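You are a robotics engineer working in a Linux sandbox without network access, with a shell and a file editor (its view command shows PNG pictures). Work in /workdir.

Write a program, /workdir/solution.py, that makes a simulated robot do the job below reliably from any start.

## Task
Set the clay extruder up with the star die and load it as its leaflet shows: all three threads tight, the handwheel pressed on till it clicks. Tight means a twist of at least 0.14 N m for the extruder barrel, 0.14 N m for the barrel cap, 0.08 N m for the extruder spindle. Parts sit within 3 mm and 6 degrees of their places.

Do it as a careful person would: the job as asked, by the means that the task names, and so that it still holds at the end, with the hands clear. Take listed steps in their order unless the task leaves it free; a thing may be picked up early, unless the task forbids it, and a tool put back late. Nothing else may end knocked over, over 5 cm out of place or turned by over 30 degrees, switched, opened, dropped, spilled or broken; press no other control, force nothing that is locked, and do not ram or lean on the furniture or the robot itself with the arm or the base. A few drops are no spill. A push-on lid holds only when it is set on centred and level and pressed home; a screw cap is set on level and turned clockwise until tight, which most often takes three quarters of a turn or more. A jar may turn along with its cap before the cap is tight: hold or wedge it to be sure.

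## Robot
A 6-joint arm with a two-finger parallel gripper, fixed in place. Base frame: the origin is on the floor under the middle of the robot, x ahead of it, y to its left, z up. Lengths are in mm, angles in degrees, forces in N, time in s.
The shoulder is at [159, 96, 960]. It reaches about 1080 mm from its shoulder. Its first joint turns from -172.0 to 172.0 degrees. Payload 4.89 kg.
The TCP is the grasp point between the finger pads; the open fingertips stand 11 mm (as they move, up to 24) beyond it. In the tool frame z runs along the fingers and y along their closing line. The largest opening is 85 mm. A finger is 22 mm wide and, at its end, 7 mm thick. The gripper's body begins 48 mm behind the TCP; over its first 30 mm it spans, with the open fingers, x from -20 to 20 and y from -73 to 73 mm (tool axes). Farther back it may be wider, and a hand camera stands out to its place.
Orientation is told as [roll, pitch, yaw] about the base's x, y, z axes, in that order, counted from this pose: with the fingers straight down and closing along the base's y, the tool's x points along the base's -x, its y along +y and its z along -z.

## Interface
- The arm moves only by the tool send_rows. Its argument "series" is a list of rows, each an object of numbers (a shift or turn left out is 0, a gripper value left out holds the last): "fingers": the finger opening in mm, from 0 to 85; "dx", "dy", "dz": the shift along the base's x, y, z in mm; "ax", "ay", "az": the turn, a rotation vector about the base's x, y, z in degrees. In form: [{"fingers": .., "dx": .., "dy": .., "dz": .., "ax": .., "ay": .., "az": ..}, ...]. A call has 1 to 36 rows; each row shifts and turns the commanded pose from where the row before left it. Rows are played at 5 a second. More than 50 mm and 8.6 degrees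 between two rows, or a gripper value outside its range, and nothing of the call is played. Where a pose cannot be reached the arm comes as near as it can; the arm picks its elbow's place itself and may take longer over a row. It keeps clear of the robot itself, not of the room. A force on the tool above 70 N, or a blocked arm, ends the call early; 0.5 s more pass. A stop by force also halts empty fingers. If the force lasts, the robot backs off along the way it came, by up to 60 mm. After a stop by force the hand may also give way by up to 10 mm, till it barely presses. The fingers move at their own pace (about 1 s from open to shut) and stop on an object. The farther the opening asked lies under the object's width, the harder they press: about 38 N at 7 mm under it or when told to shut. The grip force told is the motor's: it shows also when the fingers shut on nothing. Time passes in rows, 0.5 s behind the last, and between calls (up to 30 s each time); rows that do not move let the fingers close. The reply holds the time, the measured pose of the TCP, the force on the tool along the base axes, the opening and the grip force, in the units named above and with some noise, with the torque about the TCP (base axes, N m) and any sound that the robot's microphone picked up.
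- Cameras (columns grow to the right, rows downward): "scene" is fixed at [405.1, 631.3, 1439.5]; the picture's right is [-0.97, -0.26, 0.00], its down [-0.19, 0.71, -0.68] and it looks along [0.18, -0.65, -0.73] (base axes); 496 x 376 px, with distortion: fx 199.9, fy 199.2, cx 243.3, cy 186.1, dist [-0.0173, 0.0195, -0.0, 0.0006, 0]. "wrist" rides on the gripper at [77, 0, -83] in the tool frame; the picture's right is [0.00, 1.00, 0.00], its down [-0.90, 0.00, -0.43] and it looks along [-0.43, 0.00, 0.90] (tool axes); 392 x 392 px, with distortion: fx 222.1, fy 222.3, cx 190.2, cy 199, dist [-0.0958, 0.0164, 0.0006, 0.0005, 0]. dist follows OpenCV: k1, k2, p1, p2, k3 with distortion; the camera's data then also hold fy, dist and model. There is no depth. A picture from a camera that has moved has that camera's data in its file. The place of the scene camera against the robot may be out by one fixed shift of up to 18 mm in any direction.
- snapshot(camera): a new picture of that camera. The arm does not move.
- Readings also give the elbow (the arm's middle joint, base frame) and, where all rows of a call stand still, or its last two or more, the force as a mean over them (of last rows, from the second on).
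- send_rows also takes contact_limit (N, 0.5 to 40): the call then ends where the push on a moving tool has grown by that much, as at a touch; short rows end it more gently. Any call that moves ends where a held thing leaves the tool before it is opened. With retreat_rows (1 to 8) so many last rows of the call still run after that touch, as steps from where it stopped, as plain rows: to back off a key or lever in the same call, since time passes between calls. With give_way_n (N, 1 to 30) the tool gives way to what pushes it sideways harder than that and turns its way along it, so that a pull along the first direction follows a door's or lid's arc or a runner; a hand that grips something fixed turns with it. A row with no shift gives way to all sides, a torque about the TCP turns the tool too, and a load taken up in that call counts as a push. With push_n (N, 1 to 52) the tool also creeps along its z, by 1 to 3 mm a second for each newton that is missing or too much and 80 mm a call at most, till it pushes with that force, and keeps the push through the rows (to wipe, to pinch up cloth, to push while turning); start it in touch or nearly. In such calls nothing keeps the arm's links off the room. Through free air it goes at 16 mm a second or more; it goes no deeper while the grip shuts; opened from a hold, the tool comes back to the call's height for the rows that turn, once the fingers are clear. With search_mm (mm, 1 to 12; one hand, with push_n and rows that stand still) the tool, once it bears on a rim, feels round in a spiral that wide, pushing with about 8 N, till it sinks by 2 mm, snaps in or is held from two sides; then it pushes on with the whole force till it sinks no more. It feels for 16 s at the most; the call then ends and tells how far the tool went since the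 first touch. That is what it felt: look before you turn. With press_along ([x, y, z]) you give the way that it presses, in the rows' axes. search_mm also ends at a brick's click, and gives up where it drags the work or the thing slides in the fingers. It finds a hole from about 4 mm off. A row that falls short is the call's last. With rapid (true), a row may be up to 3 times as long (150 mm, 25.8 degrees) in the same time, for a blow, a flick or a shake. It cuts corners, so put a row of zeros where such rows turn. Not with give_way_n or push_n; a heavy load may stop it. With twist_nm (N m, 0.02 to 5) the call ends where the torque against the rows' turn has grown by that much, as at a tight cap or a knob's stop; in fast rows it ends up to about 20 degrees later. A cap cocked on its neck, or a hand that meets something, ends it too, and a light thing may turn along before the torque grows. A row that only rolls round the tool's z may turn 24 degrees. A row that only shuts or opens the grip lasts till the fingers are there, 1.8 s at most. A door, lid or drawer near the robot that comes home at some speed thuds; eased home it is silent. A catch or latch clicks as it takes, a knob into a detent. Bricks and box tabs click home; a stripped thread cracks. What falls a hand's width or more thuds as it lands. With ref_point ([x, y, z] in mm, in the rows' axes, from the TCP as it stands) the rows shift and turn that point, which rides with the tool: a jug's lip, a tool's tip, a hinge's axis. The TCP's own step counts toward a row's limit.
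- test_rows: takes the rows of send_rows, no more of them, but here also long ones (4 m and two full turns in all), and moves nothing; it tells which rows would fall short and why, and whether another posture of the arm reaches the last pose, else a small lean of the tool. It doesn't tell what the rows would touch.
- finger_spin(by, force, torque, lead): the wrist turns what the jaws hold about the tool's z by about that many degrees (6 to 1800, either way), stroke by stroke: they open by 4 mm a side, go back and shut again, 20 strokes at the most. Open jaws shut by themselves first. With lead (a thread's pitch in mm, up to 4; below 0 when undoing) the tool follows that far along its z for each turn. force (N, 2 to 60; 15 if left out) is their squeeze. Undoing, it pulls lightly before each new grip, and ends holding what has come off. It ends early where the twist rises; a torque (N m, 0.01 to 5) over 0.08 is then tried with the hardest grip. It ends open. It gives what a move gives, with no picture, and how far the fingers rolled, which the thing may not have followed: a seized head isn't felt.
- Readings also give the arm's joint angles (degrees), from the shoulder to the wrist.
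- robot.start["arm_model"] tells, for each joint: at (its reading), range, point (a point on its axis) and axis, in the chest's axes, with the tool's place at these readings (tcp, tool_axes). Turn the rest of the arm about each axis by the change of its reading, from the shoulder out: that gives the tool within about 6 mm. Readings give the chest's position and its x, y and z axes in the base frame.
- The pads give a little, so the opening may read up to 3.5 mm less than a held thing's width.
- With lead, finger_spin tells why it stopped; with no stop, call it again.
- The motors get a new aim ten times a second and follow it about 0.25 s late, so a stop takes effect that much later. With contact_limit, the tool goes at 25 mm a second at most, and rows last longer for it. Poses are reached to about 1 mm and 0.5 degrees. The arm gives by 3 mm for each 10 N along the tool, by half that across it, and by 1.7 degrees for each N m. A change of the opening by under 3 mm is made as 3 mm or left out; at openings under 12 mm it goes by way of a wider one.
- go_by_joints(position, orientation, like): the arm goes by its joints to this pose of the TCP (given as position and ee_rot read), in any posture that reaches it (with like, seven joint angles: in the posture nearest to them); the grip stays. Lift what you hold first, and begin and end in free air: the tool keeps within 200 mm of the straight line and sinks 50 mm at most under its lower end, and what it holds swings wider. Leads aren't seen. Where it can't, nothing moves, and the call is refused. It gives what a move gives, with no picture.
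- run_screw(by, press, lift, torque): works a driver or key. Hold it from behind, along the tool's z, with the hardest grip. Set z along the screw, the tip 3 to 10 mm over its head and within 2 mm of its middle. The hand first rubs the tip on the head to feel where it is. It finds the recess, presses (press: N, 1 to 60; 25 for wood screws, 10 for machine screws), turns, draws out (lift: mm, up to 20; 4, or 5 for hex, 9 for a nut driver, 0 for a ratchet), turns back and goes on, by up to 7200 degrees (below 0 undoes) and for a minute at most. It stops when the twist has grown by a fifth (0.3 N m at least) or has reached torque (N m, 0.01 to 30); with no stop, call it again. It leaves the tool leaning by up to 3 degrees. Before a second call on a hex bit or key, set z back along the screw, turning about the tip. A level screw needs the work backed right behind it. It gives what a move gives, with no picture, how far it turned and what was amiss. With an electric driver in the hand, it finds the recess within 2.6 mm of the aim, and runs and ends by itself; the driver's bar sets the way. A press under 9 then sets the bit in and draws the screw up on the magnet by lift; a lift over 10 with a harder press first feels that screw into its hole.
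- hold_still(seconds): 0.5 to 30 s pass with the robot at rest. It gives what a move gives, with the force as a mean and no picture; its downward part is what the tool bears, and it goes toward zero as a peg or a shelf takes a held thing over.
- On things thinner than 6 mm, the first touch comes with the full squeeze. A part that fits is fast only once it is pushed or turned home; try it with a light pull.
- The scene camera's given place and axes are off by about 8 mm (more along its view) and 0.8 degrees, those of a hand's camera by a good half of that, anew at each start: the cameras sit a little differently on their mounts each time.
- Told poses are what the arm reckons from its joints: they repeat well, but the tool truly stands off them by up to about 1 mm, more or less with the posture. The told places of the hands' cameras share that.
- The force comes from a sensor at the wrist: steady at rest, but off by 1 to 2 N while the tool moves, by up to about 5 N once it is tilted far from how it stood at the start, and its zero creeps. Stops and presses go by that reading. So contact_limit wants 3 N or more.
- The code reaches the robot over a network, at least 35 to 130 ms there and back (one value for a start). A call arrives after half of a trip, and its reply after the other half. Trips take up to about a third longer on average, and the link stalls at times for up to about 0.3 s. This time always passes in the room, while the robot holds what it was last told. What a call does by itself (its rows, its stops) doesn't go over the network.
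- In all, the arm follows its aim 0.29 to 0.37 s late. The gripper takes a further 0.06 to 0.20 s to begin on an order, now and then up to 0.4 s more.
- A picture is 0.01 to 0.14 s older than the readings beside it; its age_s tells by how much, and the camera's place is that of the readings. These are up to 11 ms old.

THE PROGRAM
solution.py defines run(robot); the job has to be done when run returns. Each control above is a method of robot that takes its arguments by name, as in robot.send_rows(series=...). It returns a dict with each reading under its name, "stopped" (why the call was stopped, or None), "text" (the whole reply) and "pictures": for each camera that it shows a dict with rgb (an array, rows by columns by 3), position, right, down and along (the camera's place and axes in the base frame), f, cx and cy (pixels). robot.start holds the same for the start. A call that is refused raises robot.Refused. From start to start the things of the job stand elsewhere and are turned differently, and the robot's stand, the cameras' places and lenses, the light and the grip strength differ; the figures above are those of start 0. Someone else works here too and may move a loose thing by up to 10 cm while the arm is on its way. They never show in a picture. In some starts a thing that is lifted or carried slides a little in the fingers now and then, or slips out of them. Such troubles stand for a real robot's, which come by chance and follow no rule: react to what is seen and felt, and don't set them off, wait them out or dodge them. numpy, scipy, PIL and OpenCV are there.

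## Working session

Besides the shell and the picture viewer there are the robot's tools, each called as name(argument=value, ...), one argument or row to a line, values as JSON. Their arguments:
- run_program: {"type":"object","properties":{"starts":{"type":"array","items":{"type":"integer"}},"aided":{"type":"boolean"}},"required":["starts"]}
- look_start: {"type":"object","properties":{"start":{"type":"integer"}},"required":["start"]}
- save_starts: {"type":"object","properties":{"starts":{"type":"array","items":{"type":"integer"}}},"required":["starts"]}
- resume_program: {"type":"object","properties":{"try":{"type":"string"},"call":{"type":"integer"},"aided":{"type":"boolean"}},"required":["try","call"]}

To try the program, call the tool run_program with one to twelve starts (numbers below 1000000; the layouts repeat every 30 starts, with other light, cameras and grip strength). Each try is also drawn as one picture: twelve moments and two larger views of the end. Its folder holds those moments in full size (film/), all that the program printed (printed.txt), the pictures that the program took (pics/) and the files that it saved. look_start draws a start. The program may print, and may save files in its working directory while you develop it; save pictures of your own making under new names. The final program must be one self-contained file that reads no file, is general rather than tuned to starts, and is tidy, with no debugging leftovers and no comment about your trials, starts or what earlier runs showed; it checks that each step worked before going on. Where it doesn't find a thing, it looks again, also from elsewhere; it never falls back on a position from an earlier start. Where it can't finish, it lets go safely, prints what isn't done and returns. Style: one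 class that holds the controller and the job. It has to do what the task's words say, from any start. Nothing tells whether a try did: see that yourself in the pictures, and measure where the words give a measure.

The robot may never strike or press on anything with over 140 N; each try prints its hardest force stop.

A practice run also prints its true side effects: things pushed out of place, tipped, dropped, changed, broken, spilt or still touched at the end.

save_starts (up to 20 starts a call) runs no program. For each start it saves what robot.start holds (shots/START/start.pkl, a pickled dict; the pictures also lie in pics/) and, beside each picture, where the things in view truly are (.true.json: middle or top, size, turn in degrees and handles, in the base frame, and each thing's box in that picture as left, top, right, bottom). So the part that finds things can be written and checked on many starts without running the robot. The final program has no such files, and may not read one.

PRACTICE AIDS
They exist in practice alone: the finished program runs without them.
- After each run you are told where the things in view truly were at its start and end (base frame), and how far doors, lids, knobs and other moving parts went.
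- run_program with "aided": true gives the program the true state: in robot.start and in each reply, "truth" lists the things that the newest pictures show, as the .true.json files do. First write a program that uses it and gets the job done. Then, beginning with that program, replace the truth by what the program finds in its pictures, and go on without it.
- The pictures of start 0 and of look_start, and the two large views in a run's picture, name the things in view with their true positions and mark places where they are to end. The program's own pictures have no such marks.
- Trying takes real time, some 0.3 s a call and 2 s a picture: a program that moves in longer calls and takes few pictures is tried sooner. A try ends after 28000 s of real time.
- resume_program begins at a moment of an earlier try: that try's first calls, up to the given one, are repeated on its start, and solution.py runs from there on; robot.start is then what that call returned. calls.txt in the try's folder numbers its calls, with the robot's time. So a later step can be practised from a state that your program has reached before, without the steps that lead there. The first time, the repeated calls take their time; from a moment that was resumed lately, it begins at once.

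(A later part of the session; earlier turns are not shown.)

run_program(
  starts=[121,122,124,125,128,130,131,133,134,136,138,139],
  aided=true,
)

```text
start 121: the program ran to its end; ended at 1278 s after 516 calls; force stops 0; side effects: press cap on the floor; picture: runs/033_start121/film.png
truly, at the start (base frame, mm): star die middle [801.0, 27.0, 746.0], turned -31.0 degrees; nylon seal middle [833.0, -71.0, 744.0], turned 34.0 degrees; pink clay log middle [850.0, 145.0, 748.0], turned -28.0 degrees; yellow clay log middle [675.0, 0.0, 748.0], turned -106.0 degrees; teal clay log middle [714.0, 21.0, 748.0], turned 127.0 degrees; white piston middle [693.0, 107.0, 747.0], turned -47.0 degrees; extruder barrel middle [1070.0, -59.0, 760.0], turned -69.0 degrees; extruder spindle middle [1041.0, 49.0, 753.0], turned 42.0 degrees; red handwheel middle [968.0, 88.0, 750.0], turned -71.0 degrees; green lid middle [547.0, 164.0, 746.0], turned -45.0 degrees; red lid middle [495.0, 215.0, 746.0], turned -45.0 degrees; purple lid middle [443.0, 267.0, 746.0], turned -45.0 degrees; clay tub strip middle [496.0, 320.0, 755.0], turned -45.0 degrees; blue lid middle [392.0, 318.0, 746.0], turned -45.0 degrees; hair die middle [804.0, 288.0, 746.0], turned -45.0 degrees
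truly, at the end (base frame, mm): 
Trouble: the die slipped out of the fingers.
Trouble: the seal slipped out of the fingers.
Trouble: the barrel slipped out of the fingers.
Trouble: the pink log slipped out of the fingers.
Trouble: the yellow log slipped out of the fingers.
Trouble: the teal log slipped out of the fingers.
Trouble: the piston slipped out of the fingers.
Trouble: the cap slipped out of the fingers.
Trouble: the cap is nowhere to be seen.
'lost cap last truth [ 267. -220. -724.]'
real 1363s calls 516

start 122: the program ran to its end; ended at 1308 s after 497 calls; force stops 0; side effects: press spindle on the floor; picture: runs/033_start122/film.png
truly, at the start (base frame, mm): star die middle [955.0, -88.0, 746.0], turned 139.0 degrees; nylon seal middle [659.0, -213.0, 744.0], turned -12.0 degrees; pink clay log middle [617.0, -4.0, 748.0], turned 159.0 degrees; yellow clay log middle [644.0, -66.0, 748.0], turned -100.0 degrees; teal clay log middle [544.0, 1.0, 748.0], turned -31.0 degrees; white piston middle [727.0, 151.0, 747.0], turned -127.0 degrees; extruder barrel middle [878.0, 57.0, 760.0], turned -27.0 degrees; barrel cap middle [579.0, 66.0, 750.0], turned 31.0 degrees; extruder spindle middle [710.0, -147.0, 753.0], turned 76.0 degrees; red handwheel middle [827.0, -27.0, 750.0], turned -76.0 degrees
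truly, at the end (base frame, mm): yellow clay log middle [733.0, -44.0, 835.0], turned -77.0 degrees; teal clay log middle [733.0, -44.0, 851.0], turned 3.0 degrees; extruder barrel middle [733.0, -44.0, 835.0], turned 126.0 degrees; barrel cap middle [733.0, -44.0, 880.0], turned 56.0 degrees; red handwheel middle [827.0, -27.0, 750.0], turned -76.0 degrees; spindle block middle [846.0, -143.0, 758.0], turned -45.0 degrees; extruder leaflet middle [1001.0, 167.0, 873.0], turned -45.0 degrees; ribbon die middle [783.0, 97.0, 746.0], turned -45.0 degrees; hair die middle [698.0, 182.0, 746.0], turned -45.0 degrees
Trouble: the die slipped out of the fingers.
Trouble: the die does not go in.
Trouble: the barrel slipped out of the fingers.
Trouble: the pink log slipped out of the fingers.
Trouble: the yellow log slipped out of the fingers.
Trouble: the piston slipped out of the fingers.
Trouble: the cap slipped out of the fingers.
Trouble: the spindle slipped out of the fingers.
Trouble: the spindle is nowhere to be seen.
'lost spindle last truth [ 234.  332. -727.]'
real 1357s calls 497

start 124: the program ran to its end; ended at 1603 s after 524 calls; force stops 0; side effects: none; picture: runs/033_start124/film.png
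truly, at the start (base frame, mm): star die middle [387.0, -444.0, 746.0], turned 89.0 degrees; nylon seal middle [724.0, -296.0, 744.0], turned 117.0 degrees; pink clay log middle [394.0, -541.0, 748.0], turned 65.0 degrees; yellow clay log middle [488.0, -403.0, 748.0], turned 104.0 degrees; teal clay log middle [607.0, -306.0, 748.0], turned -116.0 degrees; extruder barrel middle [707.0, -415.0, 760.0], turned -175.0 degrees; barrel cap middle [413.0, -237.0, 750.0], turned -124.0 degrees; extruder spindle middle [685.0, -520.0, 753.0], turned 62.0 degrees; red handwheel middle [611.0, -399.0, 750.0], turned 89.0 degrees; spindle block middle [547.0, -550.0, 758.0], turned -90.0 degrees; green lid middle [402.0, -121.0, 746.0], turned -90.0 degrees
truly, at the end (base frame, mm): star die middle [537.0, -400.0, 799.0], turned -46.0 degrees; nylon seal middle [543.0, -386.0, 803.0], turned -58.0 degrees; pink clay log middle [394.0, -541.0, 748.0], turned 65.0 degrees; yellow clay log middle [488.0, -403.0, 748.0], turned 104.0 degrees; teal clay log middle [607.0, -306.0, 748.0], turned -116.0 degrees; white piston middle [561.0, -661.0, 747.0], turned -40.0 degrees; extruder barrel middle [553.0, -237.0, 785.0], turned 106.0 degrees; barrel cap middle [413.0, -237.0, 750.0], turned -124.0 degrees; extruder spindle middle [697.0, -529.0, 753.0], turned -34.0 degrees; red handwheel middle [590.0, -399.0, 750.0], turned 30.0 degrees; hair die middle [672.0, -215.0, 746.0], turned -90.0 degrees; ribbon die middle [672.0, -335.0, 746.0], turned -90.0 degrees; green lid middle [402.0, -121.0, 746.0], turned -90.0 degrees; wooden tray middle [652.0, -70.0, 752.0], turned -90.0 degrees; red lid middle [402.0, -48.0, 746.0], turned -90.0 degrees; clay tub strip middle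 [477.0, 25.0, 755.0], turned -90.0 degrees
Trouble: the die slipped out of the fingers.
Trouble: the seal slipped out of the fingers.
Trouble: the fingers did not close on the seal.
Trouble: the fingers did not close on the seal.
Trouble: the barrel slipped out of the fingers.
Trouble: the barrel does not go in.
Trouble: the barrel does not go in.
Trouble: the barrel does not go in.
Trouble: the barrel does not go in.
 nudge barrel
Trouble: the barrel does not go in.
Trouble: the barrel slipped out of the fingers.
Trouble: the barrel does not go in.
Not done: fitting the barrel, the pink log, the yellow log, the teal log, the piston, the cap, the spindle, the handwheel.
real 1949s calls 524

start 125: the program ran to its end; ended at 426 s after 155 calls; force stops 0; side effects: press barrel on the floor; press yellow on the floor; picture: runs/033_start125/film.png
truly, at the start (base frame, mm): star die middle [664.0, 27.0, 746.0], turned -63.0 degrees; nylon seal middle [892.0, 120.0, 744.0], turned 157.0 degrees; pink clay log middle [584.0, 193.0, 748.0], turned 29.0 degrees; yellow clay log middle [610.0, 57.0, 748.0], turned -156.0 degrees; teal clay log middle [519.0, 143.0, 748.0], turned -156.0 degrees; white piston middle [460.0, 169.0, 747.0], turned -166.0 degrees; extruder barrel middle [761.0, -74.0, 760.0], turned 163.0 degrees; barrel cap middle [831.0, 144.0, 750.0], turned -127.0 degrees; extruder spindle middle [758.0, 172.0, 753.0], turned -173.0 degrees; red handwheel middle [641.0, 251.0, 750.0], turned 6.0 degrees; clay tub strip middle [355.0, 390.0, 755.0], turned -45.0 degrees; purple lid middle [302.0, 337.0, 746.0], turned -45.0 degrees; red lid middle [354.0, 286.0, 746.0], turned -45.0 degrees; blue lid middle [250.0, 389.0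, 746.0], turned -45.0 degrees; green lid middle [405.0, 234.0, 746.0], turned -45.0 degrees; wooden tray middle [546.0, 447.0, 752.0], turned -45.0 degrees
truly, at the end (base frame, mm): star die middle [698.0, 133.0, 799.0], turned -73.0 degrees; nylon seal middle [698.0, 133.0, 807.0], turned -173.0 degrees; pink clay log middle [584.0, 193.0, 748.0], turned 29.0 degrees; teal clay log middle [519.0, 143.0, 748.0], turned -156.0 degrees; white piston middle [460.0, 169.0, 747.0], turned -166.0 degrees; extruder barrel middle [620.0, -273.0, 20.0], turned 54.0 degrees; barrel cap middle [831.0, 144.0, 750.0], turned -127.0 degrees; extruder spindle middle [758.0, 172.0, 753.0], turned -173.0 degrees; red handwheel middle [641.0, 251.0, 750.0], turned 6.0 degrees; spindle block middle [811.0, 33.0, 758.0], turned -45.0 degrees; extruder leaflet middle [946.0, 285.0, 873.0], turned -46.0 degrees; ribbon die middle [747.0, 274.0, 746.0], turned -45.0 degrees; hair die middle [663.0, 359.0, 746.0], turned -45.0 degrees
Trouble: the die slipped out of the fingers.
Trouble: the seal slipped out of the fingers.
Trouble: the barrel has been moved.
Trouble: the barrel slipped out of the fingers.
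'lost barrel last truth [ 232. -342. -720.]'
real 637s calls 155

start 128: the program ran to its end; ended at 753 s after 264 calls; force stops 0; side effects: press pink on the floor; picture: runs/033_start128/film.png
truly, at the start (base frame, mm): nylon seal middle [917.0, -106.0, 744.0], turned 118.0 degrees; pink clay log middle [783.0, -123.0, 748.0], turned 45.0 degrees; yellow clay log middle [610.0, 64.0, 748.0], turned -173.0 degrees; teal clay log middle [778.0, -51.0, 748.0], turned -57.0 degrees; white piston middle [736.0, -77.0, 747.0], turned -140.0 degrees; extruder barrel middle [626.0, 150.0, 760.0], turned -92.0 degrees; barrel cap middle [808.0, 11.0, 750.0], turned 118.0 degrees; extruder spindle middle [726.0, 87.0, 753.0], turned -4.0 degrees; red handwheel middle [776.0, 220.0, 750.0], turned 18.0 degrees; blue lid middle [356.0, 354.0, 746.0], turned -45.0 degrees; clay tub strip middle [461.0, 355.0, 755.0], turned -45.0 degrees; tea towel middle [445.0, 589.0, 756.0], its own corners [[422.0, 620.0, 741.0], [422.0, 486.0, 757.0], [490.0, 500.0, 741.0], [433.0, 696.0, 742.0]], 29% lying open; purple lid middle [408.0, 302.0, 746.0], turned -45.0 degrees; red lid middle [460.0, 250.0, 746.0], turned -45.0 degrees; wooden tray middle [652.0, 412.0, 752.0], turned -45.0 degrees; green lid middle [511.0, 199.0, 746.0], turned -45.0 degrees
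truly, at the end (base frame, mm): yellow clay log middle [610.0, 64.0, 748.0], turned -173.0 degrees; teal clay log middle [778.0, -51.0, 748.0], turned -57.0 degrees; white piston middle [736.0, -77.0, 747.0], turned -140.0 degrees; extruder barrel middle [804.0, 97.0, 835.0], turned 137.0 degrees; barrel cap middle [808.0, 11.0, 750.0], turned 118.0 degrees; extruder spindle middle [726.0, 93.0, 753.0], turned 94.0 degrees; red handwheel middle [776.0, 220.0, 750.0], turned 18.0 degrees; spindle block middle [917.0, -2.0, 758.0], turned -45.0 degrees; extruder leaflet middle [1025.0, 299.0, 873.0], turned -55.0 degrees; ribbon die middle [853.0, 239.0, 746.0], turned -45.0 degrees; hair die middle [768.0, 323.0, 746.0], turned -45.0 degrees
Trouble: the die slipped out of the fingers.
Trouble: the barrel has been moved.
Trouble: the barrel slipped out of the fingers.
Trouble: the pink log slipped out of the fingers.
Trouble: the pink log is nowhere to be seen.
'lost pink log last truth [ 243. -263. -729.]'
real 908s calls 264

start 130: the program ran to its end; ended at 2074 s after 736 calls; force stops 0; side effects: none; picture: runs/033_start130/film.png
truly, at the start (base frame, mm): star die middle [773.0, 229.0, 746.0], turned -62.0 degrees; nylon seal middle [590.0, 150.0, 744.0], turned 47.0 degrees; pink clay log middle [595.0, 46.0, 748.0], turned 129.0 degrees; yellow clay log middle [769.0, 345.0, 748.0], turned 131.0 degrees; teal clay log middle [709.0, 303.0, 748.0], turned 29.0 degrees; white piston middle [534.0, 107.0, 747.0], turned 110.0 degrees; extruder barrel middle [615.0, 247.0, 760.0], turned -175.0 degrees; barrel cap middle [489.0, 222.0, 750.0], turned 32.0 degrees; extruder spindle middle [879.0, 100.0, 753.0], turned 48.0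 degrees; red handwheel middle [965.0, 79.0, 750.0], turned 101.0 degrees; spindle block middle [811.0, 34.0, 758.0], turned -45.0 degrees; ribbon die middle [747.0, 274.0, 746.0], turned -45.0 degrees; green lid middle [405.0, 234.0, 746.0], turned -45.0 degrees; hair die middle [662.0, 359.0, 746.0], turned -45.0 degrees
truly, at the end (base frame, mm): nylon seal middle [698.0, 132.0, 807.0], turned -46.0 degrees; pink clay log middle [698.0, 132.0, 819.0], turned 134.0 degrees; yellow clay log middle [698.0, 132.0, 835.0], turned 107.0 degrees; teal clay log middle [697.0, 133.0, 851.0], turned 33.0 degrees; extruder barrel middle [698.0, 133.0, 835.0], turned -63.0 degrees; barrel cap middle [698.0, 133.0, 880.0], turned 52.0 degrees; extruder spindle middle [698.0, 133.0, 906.0], turned 100.0 degrees; red handwheel middle [698.0, 133.0, 939.0], turned -45.0 degrees; spindle block middle [811.0, 34.0, 758.0], turned -45.0 degrees; ribbon die middle [747.0, 274.0, 746.0], turned -45.0 degrees; hair die middle [662.0, 359.0, 746.0], turned -45.0 degrees; extruder leaflet middle [933.0, 377.0, 873.0], turned -45.0 degrees; green lid middle [405.0, 234.0, 746.0], turned -45.0 degrees
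Trouble: the die slipped out of the fingers.
Trouble: the seal does not go in.
Trouble: the barrel slipped out of the fingers.
Trouble: the barrel has been moved.
Trouble: the barrel has been moved.
Trouble: the pink log slipped out of the fingers.
Trouble: the yellow log slipped out of the fingers.
Trouble: the fingers did not close on the yellow log.
Trouble: the teal log slipped out of the fingers.
Trouble: the piston slipped out of the fingers.
Trouble: the spindle slipped out of the fingers.
Trouble: the handwheel slipped out of the fingers.
Trouble: the handwheel does not sit right.
The extruder is set up and loaded.
real 2090s calls 736

start 131: the program ran to its end; ended at 1444 s after 527 calls; force stops 0; side effects: press spindle on the floor; picture: runs/033_start131/film.png
truly, at the start (base frame, mm): star die middle [398.0, 453.0, 746.0], turned 75.0 degrees; nylon seal middle [528.0, 440.0, 744.0], turned 106.0 degrees; pink clay log middle [426.0, 534.0, 748.0], turned 68.0 degrees; yellow clay log middle [473.0, 656.0, 748.0], turned 41.0 degrees; teal clay log middle [301.0, 513.0, 748.0], turned -17.0 degrees; white piston middle [266.0, 721.0, 747.0], turned -1.0 degrees; extruder barrel middle [335.0, 644.0, 760.0], turned -20.0 degrees; barrel cap middle [633.0, 735.0, 750.0], turned 161.0 degrees; extruder spindle middle [229.0, 549.0, 753.0], turned 103.0 degrees; red handwheel middle [503.0, 509.0, 750.0], turned -28.0 degrees
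truly, at the end (base frame, mm): extruder barrel middle [400.0, 587.0, 835.0], turned 86.0 degrees; barrel cap middle [400.0, 587.0, 880.0], turned -174.0 degrees; red handwheel middle [503.0, 509.0, 750.0], turned -28.0 degrees; spindle block middle [550.0, 597.0, 758.0], turned 0.0 degrees; extruder leaflet middle [449.0, 918.0, 873.0], turned -1.0 degrees; ribbon die middle [335.0, 723.0, 746.0], turned 0.0 degrees; hair die middle [215.0, 722.0, 746.0], turned 0.0 degrees
Trouble: the die slipped out of the fingers.
Trouble: the barrel slipped out of the fingers.
Trouble: the pink log slipped out of the fingers.
Trouble: the yellow log slipped out of the fingers.
Trouble: the piston slipped out of the fingers.
Trouble: the cap slipped out of the fingers.
Trouble: the spindle slipped out of the fingers.
Trouble: the spindle is nowhere to be seen.
'lost spindle last truth [  62. -144. -727.]'
real 1515s calls 527

start 133: the program ran to its end; ended at 1288 s after 460 calls; force stops 0; side effects: none; picture: runs/033_start133/film.png
truly, at the start (base frame, mm): star die middle [852.0, 57.0, 746.0], turned 175.0 degrees; nylon seal middle [447.0, 187.0, 744.0], turned 78.0 degrees; pink clay log middle [790.0, 209.0, 748.0], turned -87.0 degrees; yellow clay log middle [521.0, 85.0, 748.0], turned 50.0 degrees; teal clay log middle [566.0, 212.0, 748.0], turned -32.0 degrees; white piston middle [510.0, 26.0, 747.0], turned -171.0 degrees; extruder barrel middle [748.0, 138.0, 760.0], turned 9.0 degrees; barrel cap middle [615.0, -2.0, 750.0], turned 135.0 degrees; extruder spindle middle [686.0, -62.0, 753.0], turned -8.0 degrees; red handwheel middle [650.0, 189.0, 750.0], turned -91.0 degrees; green lid middle [370.0, 199.0, 746.0],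 turned -45.0 degrees; hair die middle [627.0, 323.0, 746.0], turned -45.0 degrees; ribbon die middle [712.0, 238.0, 746.0], turned -45.0 degrees; red lid middle [318.0, 250.0, 746.0], turned -45.0 degrees; wooden tray middle [511.0, 412.0, 752.0], turned -45.0 degrees; clay tub strip middle [320.0, 355.0, 755.0], turned -45.0 degrees
truly, at the end (base frame, mm): nylon seal middle [663.0, 97.0, 807.0], turned 23.0 degrees; pink clay log middle [663.0, 97.0, 819.0], turned -47.0 degrees; yellow clay log middle [663.0, 97.0, 835.0], turned 96.0 degrees; teal clay log middle [662.0, 97.0, 851.0], turned -4.0 degrees; extruder barrel middle [663.0, 97.0, 835.0], turned 177.0 degrees; barrel cap middle [663.0, 97.0, 880.0], turned 175.0 degrees; extruder spindle middle [663.0, 97.0, 906.0], turned -95.0 degrees; red handwheel middle [663.0, 97.0, 939.0], turned -45.0 degrees; spindle block middle [776.0, -3.0, 758.0], turned -45.0 degrees; ribbon die middle [712.0, 238.0, 746.0], turned -45.0 degrees; extruder leaflet middle [903.0, 286.0, 873.0], turned -44.0 degrees; hair die middle [627.0, 323.0, 746.0], turned -45.0 degrees; green lid middle [370.0, 199.0, 746.0], turned -45.0 degrees
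Trouble: the die slipped out of the fingers.
Trouble: the seal slipped out of the fingers.
Trouble: the yellow log slipped out of the fingers.
Trouble: the piston slipped out of the fingers.
Trouble: the spindle slipped out of the fingers.
Trouble: the handwheel slipped out of the fingers.
The extruder is set up and loaded.
real 1551s calls 460

start 134: the program ran to its end; ended at 1172 s after 447 calls; force stops 0; side effects: none; picture: runs/033_start134/film.png
truly, at the start (base frame, mm): star die middle [502.0, 438.0, 746.0], turned 23.0 degrees; nylon seal middle [394.0, 456.0, 744.0], turned 67.0 degrees; pink clay log middle [457.0, 574.0, 748.0], turned 172.0 degrees; yellow clay log middle [314.0, 433.0, 748.0], turned 107.0 degrees; teal clay log middle [479.0, 377.0, 748.0], turned -139.0 degrees; white piston middle [304.0, 543.0, 747.0], turned -48.0 degrees; extruder barrel middle [358.0, 679.0, 760.0], turned -36.0 degrees; barrel cap middle [546.0, 363.0, 750.0], turned 38.0 degrees; extruder spindle middle [537.0, 552.0, 753.0], turned 10.0 degrees; red handwheel middle [645.0, 678.0, 750.0], turned 176.0 degrees; clay tub strip middle [75.0, 427.0, 755.0], turned 0.0 degrees; blue lid middle [2.0, 352.0, 746.0], turned 0.0 degrees; purple lid middle [75.0, 352.0, 746.0], turned 0.0 degrees; red lid middle [148.0, 352.0, 746.0], turned 0.0 degrees; tea towel middle [-102.0, 581.0, 756.0], its own corners [[-140.0, 586.0, 741.0], [-45.0, 492.0, 757.0], [-7.0, 550.0, 741.0], [-186.0, 648.0, 742.0]], 29% lying open; wooden tray middle [170.0, 602.0, 752.0], turned 0.0 degrees
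truly, at the end (base frame, mm): nylon seal middle [500.0, 487.0, 807.0], turned 12.0 degrees; yellow clay log middle [500.0, 488.0, 835.0], turned 142.0 degrees; teal clay log middle [498.0, 453.0, 751.0], turned -124.0 degrees; white piston middle [304.0, 543.0, 747.0], turned -48.0 degrees; extruder barrel middle [500.0, 487.0, 835.0], turned -154.0 degrees; barrel cap middle [546.0, 363.0, 750.0], turned 38.0 degrees; extruder spindle middle [542.0, 526.0, 753.0], turned -80.0 degrees; red handwheel middle [645.0, 678.0, 750.0], turned 176.0 degrees; spindle block middle [650.0, 497.0, 758.0], turned 0.0 degrees; ribbon die middle [462.0, 605.0, 746.0], turned 17.0 degrees; green lid middle [221.0, 352.0, 746.0], turned 0.0 degrees; hair die middle [315.0, 622.0, 746.0], turned 0.0 degrees
Trouble: the die slipped out of the fingers.
Trouble: the seal slipped out of the fingers.
Trouble: the barrel slipped out of the fingers.
Trouble: the pink log slipped out of the fingers.
Trouble: the teal log slipped out of the fingers.
 nudge teal log
Trouble: there is no free way for the arm.
 nudge teal log
Trouble: there is no free way for the arm.
 nudge teal log
Trouble: there is no free way for the arm.
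 nudge teal log
Trouble: there is no free way for the arm.
 nudge teal log
Trouble: there is no free way for the arm.
 nudge teal log
Trouble: there is no free way for the arm.
 nudge teal log
Trouble: there is no free way for the arm.
Not done: fitting the teal log, the piston, the cap, the spindle, the handwheel.
real 1303s calls 447

start 136: the program ran to its end; ended at 1748 s after 659 calls; force stops 0; side effects: press wheel on the floor; picture: runs/033_start136/film.png
truly, at the start (base frame, mm): star die middle [608.0, 126.0, 746.0], turned -131.0 degrees; nylon seal middle [857.0, -36.0, 744.0], turned 166.0 degrees; pink clay log middle [643.0, 190.0, 748.0], turned 173.0 degrees; yellow clay log middle [697.0, 220.0, 748.0], turned -77.0 degrees; teal clay log middle [707.0, 77.0, 748.0], turned 169.0 degrees; white piston middle [512.0, 90.0, 747.0], turned -5.0 degrees; extruder barrel middle [654.0, -25.0, 760.0], turned 92.0 degrees; barrel cap middle [785.0, 58.0, 750.0], turned 7.0 degrees; extruder spindle middle [913.0, 5.0, 753.0], turned -132.0 degrees; red handwheel middle [644.0, -128.0, 750.0], turned -38.0 degrees; spindle block middle [776.0, -73.0, 758.0], turned -45.0 degrees; green lid middle [370.0, 128.0, 746.0], turned -45.0 degrees; ribbon die middle [712.0, 168.0, 746.0], turned -45.0 degrees
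truly, at the end (base frame, mm): extruder barrel middle [663.0, 26.0, 835.0], turned -160.0 degrees; barrel cap middle [663.0, 26.0, 880.0], turned 35.0 degrees; extruder spindle middle [663.0, 26.0, 906.0], turned -129.0 degrees; red handwheel middle [404.0, -611.0, 11.0], turned -94.0 degrees; spindle block middle [776.0, -73.0, 758.0], turned -45.0 degrees; extruder leaflet middle [930.0, 237.0, 873.0], turned -45.0 degrees; ribbon die middle [712.0, 168.0, 746.0], turned -45.0 degrees; hair die middle [627.0, 252.0, 746.0], turned -45.0 degrees
Trouble: the seal slipped out of the fingers.
Trouble: the pink log slipped out of the fingers.
Trouble: the yellow log slipped out of the fingers.
Trouble: the piston slipped out of the fingers.
Trouble: the cap slipped out of the fingers.
Trouble: the spindle slipped out of the fingers.
Trouble: the spindle has been moved.
Trouble: the handwheel slipped out of the fingers.
Trouble: the handwheel is nowhere to be seen.
'lost handwheel last truth [ 270. -633. -729.]'
real 1984s calls 659

start 138: the program ran to its end; ended at 1555 s after 540 calls; force stops 0; side effects: none; picture: runs/033_start138/film.png
truly, at the start (base frame, mm): star die middle [417.0, 402.0, 746.0], turned 95.0 degrees; nylon seal middle [228.0, 416.0, 744.0], turned -50.0 degrees; pink clay log middle [467.0, 394.0, 748.0], turned -179.0 degrees; yellow clay log middle [638.0, 460.0, 748.0], turned -68.0 degrees; teal clay log middle [309.0, 533.0, 748.0], turned -28.0 degrees; white piston middle [581.0, 321.0, 747.0], turned 45.0 degrees; extruder barrel middle [396.0, 546.0, 760.0], turned 116.0 degrees; barrel cap middle [537.0, 595.0, 750.0], turned 138.0 degrees; extruder spindle middle [284.0, 409.0, 753.0], turned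 83.0 degrees; red handwheel middle [453.0, 646.0, 750.0], turned -107.0 degrees; spindle block middle [550.0, 497.0, 758.0], turned 0.0 degrees
truly, at the end (base frame, mm): nylon seal middle [400.0, 487.0, 807.0], turned -105.0 degrees; yellow clay log middle [399.0, 487.0, 835.0], turned -2.0 degrees; extruder barrel middle [400.0, 487.0, 835.0], turned 157.0 degrees; barrel cap middle [400.0, 487.0, 880.0], turned -151.0 degrees; extruder spindle middle [400.0, 487.0, 906.0], turned 145.0 degrees; red handwheel middle [400.0, 487.0, 939.0], turned -62.0 degrees; spindle block middle [550.0, 497.0, 758.0], turned 0.0 degrees; ribbon die middle [335.0, 622.0, 746.0], turned 0.0 degrees; hair die middle [215.0, 622.0, 746.0], turned 0.0 degrees; extruder leaflet middle [440.0, 826.0, 873.0], turned 0.0 degrees; green lid middle [121.0, 352.0, 746.0], turned 0.0 degrees
Trouble: the die slipped out of the fingers.
 nudge yellow log
 nudge yellow log
 nudge yellow log
Trouble: the yellow log slipped out of the fingers.
Trouble: the cap slipped out of the fingers.
Trouble: the cap slipped out of the fingers.
Trouble: the spindle slipped out of the fingers.
Trouble: the handwheel slipped out of the fingers.
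The extruder is set up and loaded.
real 1549s calls 540

start 139: the program ran to its end; ended at 1502 s after 528 calls; force stops 0; side effects: none; picture: runs/033_start139/film.png
truly, at the start (base frame, mm): star die middle [495.0, -392.0, 746.0], turned 21.0 degrees; nylon seal middle [624.0, -687.0, 744.0], turned -53.0 degrees; pink clay log middle [450.0, -612.0, 748.0], turned 84.0 degrees; yellow clay log middle [643.0, -478.0, 748.0], turned 105.0 degrees; teal clay log middle [601.0, -529.0, 748.0], turned 172.0 degrees; white piston middle [631.0, -573.0, 747.0], turned -24.0 degrees; extruder barrel middle [433.0, -310.0, 760.0], turned -105.0 degrees; barrel cap middle [485.0, -535.0, 750.0], turned 18.0 degrees; extruder spindle middle [411.0, -727.0, 753.0], turned 28.0 degrees; red handwheel middle [592.0, -363.0, 750.0], turned 84.0 degrees; hair die middle [672.0, -315.0, 746.0], turned -90.0 degrees; wooden tray middle [652.0, -170.0, 752.0], turned -90.0 degrees; ribbon die middle [672.0, -435.0, 746.0], turned -90.0 degrees; green lid middle [402.0, -221.0, 746.0], turned -90.0 degrees; red lid middle [402.0, -148.0, 746.0], turned -90.0 degrees; clay tub strip middle [477.0, -75.0, 755.0], turned -90.0 degrees
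truly, at the end (base frame, mm): nylon seal middle [536.0, -500.0, 807.0], turned -120.0 degrees; pink clay log middle [536.0, -500.0, 819.0], turned 172.0 degrees; yellow clay log middle [538.0, -501.0, 835.0], turned 130.0 degrees; extruder barrel middle [537.0, -500.0, 835.0], turned 154.0 degrees; barrel cap middle [537.0, -500.0, 880.0], turned -6.0 degrees; extruder spindle middle [537.0, -500.0, 906.0], turned 64.0 degrees; red handwheel middle [537.0, -500.0, 939.0], turned -150.0 degrees; spindle block middle [547.0, -650.0, 758.0], turned -90.0 degrees; ribbon die middle [672.0, -435.0, 746.0], turned -90.0 degrees; extruder leaflet middle [841.0, -498.0, 873.0], turned -94.0 degrees; hair die middle [673.0, -315.0, 746.0], turned -91.0 degrees; green lid middle [402.0, -221.0, 746.0], turned -90.0 degrees
Trouble: the die slipped out of the fingers.
Trouble: the seal does not go in.
Trouble: the pink log slipped out of the fingers.
Trouble: the yellow log slipped out of the fingers.
Trouble: the teal log slipped out of the fingers.
Trouble: the cap slipped out of the fingers.
Trouble: the spindle slipped out of the fingers.
Trouble: the handwheel slipped out of the fingers.
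The extruder is set up and loaded.
real 1503s calls 528
```

```bash
cd /workdir; ls; ls src; wc -l src/*.py; cat build.sh
```

```text
build.sh
pics
runs
shots
solution.py
src
start0
tmp
00_head.py
01_vision.py
10_motion.py
20_looking.py
30_handling.py
40_job.py
dev_base.py
dev_collect.py
dev_drop.py
dev_exp.py
dev_flip.py
dev_log.py
exp.py
old
  305 src/00_head.py
  285 src/01_vision.py
  210 src/10_motion.py
  190 src/20_looking.py
  208 src/30_handling.py
  205 src/40_job.py
   10 src/dev_base.py
   30 src/dev_collect.py
   26 src/dev_drop.py
  103 src/dev_exp.py
   46 src/dev_flip.py
  103 src/dev_log.py
   13 src/exp.py
 1734 total
#!/bin/bash
cd /workdir/src; cat [0-9]*.py "$@" > ../solution.py
```

```bash
cd /workdir; cat src/40_job.py
```

```text
    # ---- Fitting

    def foot_height(self):
        return (self.tool @ self.held[1])[2, 3] - TABLE_Z

    def twist_in(self):
        """Press the load down lightly and give it a sixth of a turn clockwise, which seats it or starts its thread."""
        self.send([{'az': -7.5}] * 8 + [{}] * 2, push_n=8)

    def set_in(self, name):
        """Bring the held part down onto the assembly; the handwheel with two of its balls along the stand."""
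        rim, home, _ = STEPS[name]
        goals = self.holding([self.on_axis(home)])[::4 if name == 'handwheel' else 1]
        if self.hover(goals, rim + 6 - home, 0.3 * np.abs(solve_arm(goals)[0][:, 5] + 40), 'stack') is None:
            raise RuntimeError(f'there is no free way for the {name}')
        self.lower(self.foot_height() - home + 1.5 * (name not in FILLING), 0.9, 4)

    def seat(self, name):
        """Work the held part into its place, feeling for the way in where it catches on the rim."""
        highest = STEPS[name][1] + (3 if name in FILLING else 1.3)
        if name not in FILLING:
            self.twist_in()
        if self.foot_height() > highest:
            self.send([{}] * 3, push_n=6 if name in FILLING else 10, search_mm=4)
            if name not in FILLING:
                self.twist_in()
        if self.foot_height() > highest + 0.3:
            raise RuntimeError(f'the {name} does not go in')

    def take_again(self, name, excess):
        """Grip a part that stands that much too high on the assembly, each time from another side."""
        width, height, floor = grip = GRIPS[name][0]
        foot = STEPS[name][2] + excess - max(end for radius, _, end in SHAPES[name] if radius > 6)
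        yaw = heading_of(self.over_axis(foot, 60 * (-self.retries % 3) - 120)[:3, 0] @ -self.bench[:3, :3])
        rotation = self.bench[:3, :3] @ hand_rotation(60 * round(yaw / 60))
        goal = grasp_pose(self.on_axis(foot + height), rotation, width, TABLE_Z + foot + floor, 17)
        self.set_fingers(width + 24)
        self.settle(shifted(goal, UP * (self.aim - goal)[2, 3]))
        self.lower((self.aim - goal)[2, 3], 2.5, 6)
        self.grip(name, make_pose(self.on_axis(foot)), grip)

    def over_axis(self, height, roll=None):
        """The upright tool pose at a height over the seat, with the wrist at a roll or as it is."""
        joints = solve_arm(np.array([make_pose(self.on_axis(height), HAND_DOWN), self.aim]))[0]
        return make_pose(self.on_axis(height), hand_rotation(joints[0, 0] - (joints[1, 5] if roll is None else roll)))

    def feel(self, height):
        """Touch the assembly's top with the fingertips; returns how far it stands over a height."""
        goal = self.over_axis(height + self.touch_error + tip_reach(12))
        self.travel([shifted(goal, UP * max(TABLE_Z + self.stack_top + 42 - goal[2, 3], 18))])
        self.set_fingers(12)
        self.lower((self.aim - goal)[2, 3] + 4, 1.0, 4)
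        self.send([{}] * 4, push_n=6)
        return self.tool[2, 3] - goal[2, 3]

    def wrench(self, width, torque):
        """Grip hard and turn on in small steps; returns whether the twist was reached."""
        roll = np.clip(solve_arm(self.aim[None])[0][0, 5], -150, 40)
        self.settle(self.over_axis(self.tool[2, 3] - TABLE_Z, roll))
        zero = self.robot.hold_still(seconds=0.5)['torque'][2]
        self.set_fingers(width - 12)
        turned, twist = 0.0, 0.0
        while twist < torque and turned < (110 if twist > 0.2 * torque else 24):
            step = 1.0 if twist > 0.65 * torque else 3.0
            self.follow([spun(self.aim, -step, self.aim[:3, 3])])
            turned, twist = turned + step, self.state['torque'][2] - zero
        self.set_fingers(width + 14)
        return twist >= torque

    def tighten(self, name):
        """Run the part that is in the fingers down its thread and make it tight."""
        pitch, torque = THREADS[name]
        self.held = None
        for _ in range(6):
            self.state = self.robot.finger_spin(by=1300, force=30, torque=round(torque * 2 / 3, 2), lead=pitch)
            self.aim = self.tool
            if self.state['fingers rolled'] < 1290 and self.wrench(GRIPS[name][0][0], torque):
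                return True
        return False

    def press_home(self):
        """With the fingertips on the handwheel, press harder and harder till it clicks."""
        for force in (12, 22, 32, 42, 52):
            if not self.clicked:
                self.send([{}] * 8, push_n=force)
        self.rise(self.tool[2, 3])

    def in_barrel(self, name):
        """Whether a look down the barrel shows that part on top."""
        for distance in (115, 140):
            view = self.look_at(self.on_axis(self.stack_top + 2), distance, True)
            if sample(view['maps'][MARKS[name][0][0]], project(view, self.on_axis(FILLING[name]) + ring(4, 0))).mean() > 0.4:
                return True
        return False

    def inspect(self, name):
        """How far a part stands too high on the assembly, or None if it is not there."""
        excess = self.feel(STEPS[name][2])
        if name == 'handwheel' and abs(excess) < 3.5 and not self.clicked:
            self.press_home()
            excess = self.feel(STEPS[name][2])
        self.rise(max(self.tool[2, 3] - 10, TABLE_Z + self.stack_top + 12))
        missing = excess < SLACK and not self.in_barrel(name) if name in FILLING else excess < -2.5
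        return None if missing else excess

    @staticmethod
    def in_place(excess):
        return excess is not None and abs(excess) <= SLACK

    def outline_stack(self, name, excess=0.0):
        """Let the assembly's outline reach up to a part on it."""
        _, home, face = STEPS[name]
        self.stack_top = max(face + excess, 0 if name in FILLING else home + SHAPES[name][-1][2])

    def resume(self, name):
        """After a mishap at the assembly: how far the part stands too high on it, or None if it fell off."""
        self.outline_stack(name, 15)
        excess = self.inspect(name)
        if excess is None:
            self.placed, self.stack_top = None, SEAT_TOP
            self.upset.add(name)
            if self.fitted:
                below = self.fitted[-1]
                self.outline_stack(below)
                if below in ('die', 'seal') and not self.in_place(self.inspect(below)):
                    self.placed = self.fitted.pop()
                    raise RuntimeError(f'the {below} has been knocked out of place')
        return excess

    def fit_next(self):
        """The next step of the leaflet, checked."""
        name, tight = list(STEPS)[len(self.fitted)], True
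        excess = self.resume(name) if self.placed == name else None
        if excess is None:
            self.fetch(name)
            self.clicked = False
            self.set_in(name)
        elif name in THREADS or excess > (3.5 if name == 'handwheel' else SLACK):
            self.take_again(name, excess)
            if name in FILLING:
                raise RuntimeError(f'the {name} is caught askew and has to come out')
        if self.held:
            if excess is None or excess > SLACK:
                self.seat(name)
            self.placed = name
            if name in THREADS:
                tight = self.tighten(name)
            else:
                self.release()
            self.outline_stack(name)
            self.rise(TABLE_Z + self.stack_top + 12)
            excess = self.inspect(name)
        if not self.in_place(excess) or not tight or name == 'handwheel' and not self.clicked:
            raise RuntimeError(f'the {name} does not sit right')
        self.outline_stack(name)
        self.fitted.append(name)

    # ---- The job

    def recover(self):
        """After a mishap: get clear, and put down what is still held unless its thread holds it back."""
        if self.held and self.move(shifted(self.aim, UP * 18), 1.5, contact_limit=20):
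            self.placed = self.held[0]
            self.lower(18, 1.5, 20)
            self.release()
        self.rise(min(self.tool[2, 3] + 20, TABLE_Z + 270))
        if self.held:
            self.put_down()

    def prepare(self):
        overview = self.find_bench()
        self.calibrate(overview)
        self.touch_error += self.feel(SEAT_TOP + 1)
        self.rise(TABLE_Z + SEAT_TOP + 20)
        self.set_fingers(70)
        self.survey(overview)

    def attempt(self, step):
        """Try a step till it works; returns whether it did."""
        for self.retries in range(8):
            try:
                if self.retries:
                    self.recover()
                step()
                return True
            except (RuntimeError, self.robot.Refused) as trouble:
                print(f'Trouble: {trouble}.')
        return False

    def withdraw(self):
        """Let go of anything still held and take the hand clear."""
        self.recover()
        self.rise(TABLE_Z + 280)

    def run(self):
        going = self.attempt(self.prepare)
        for _ in range(2 * len(STEPS)):
            going = going and len(self.fitted) < len(STEPS) and self.attempt(self.fit_next)
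        self.attempt(self.withdraw)
        left = [name for name in STEPS if name not in self.fitted]
        print('Not done: fitting the ' + ', the '.join(left) + '.' if left else 'The extruder is set up and loaded.')


def run(robot):
    ExtruderJob(robot).run()
```

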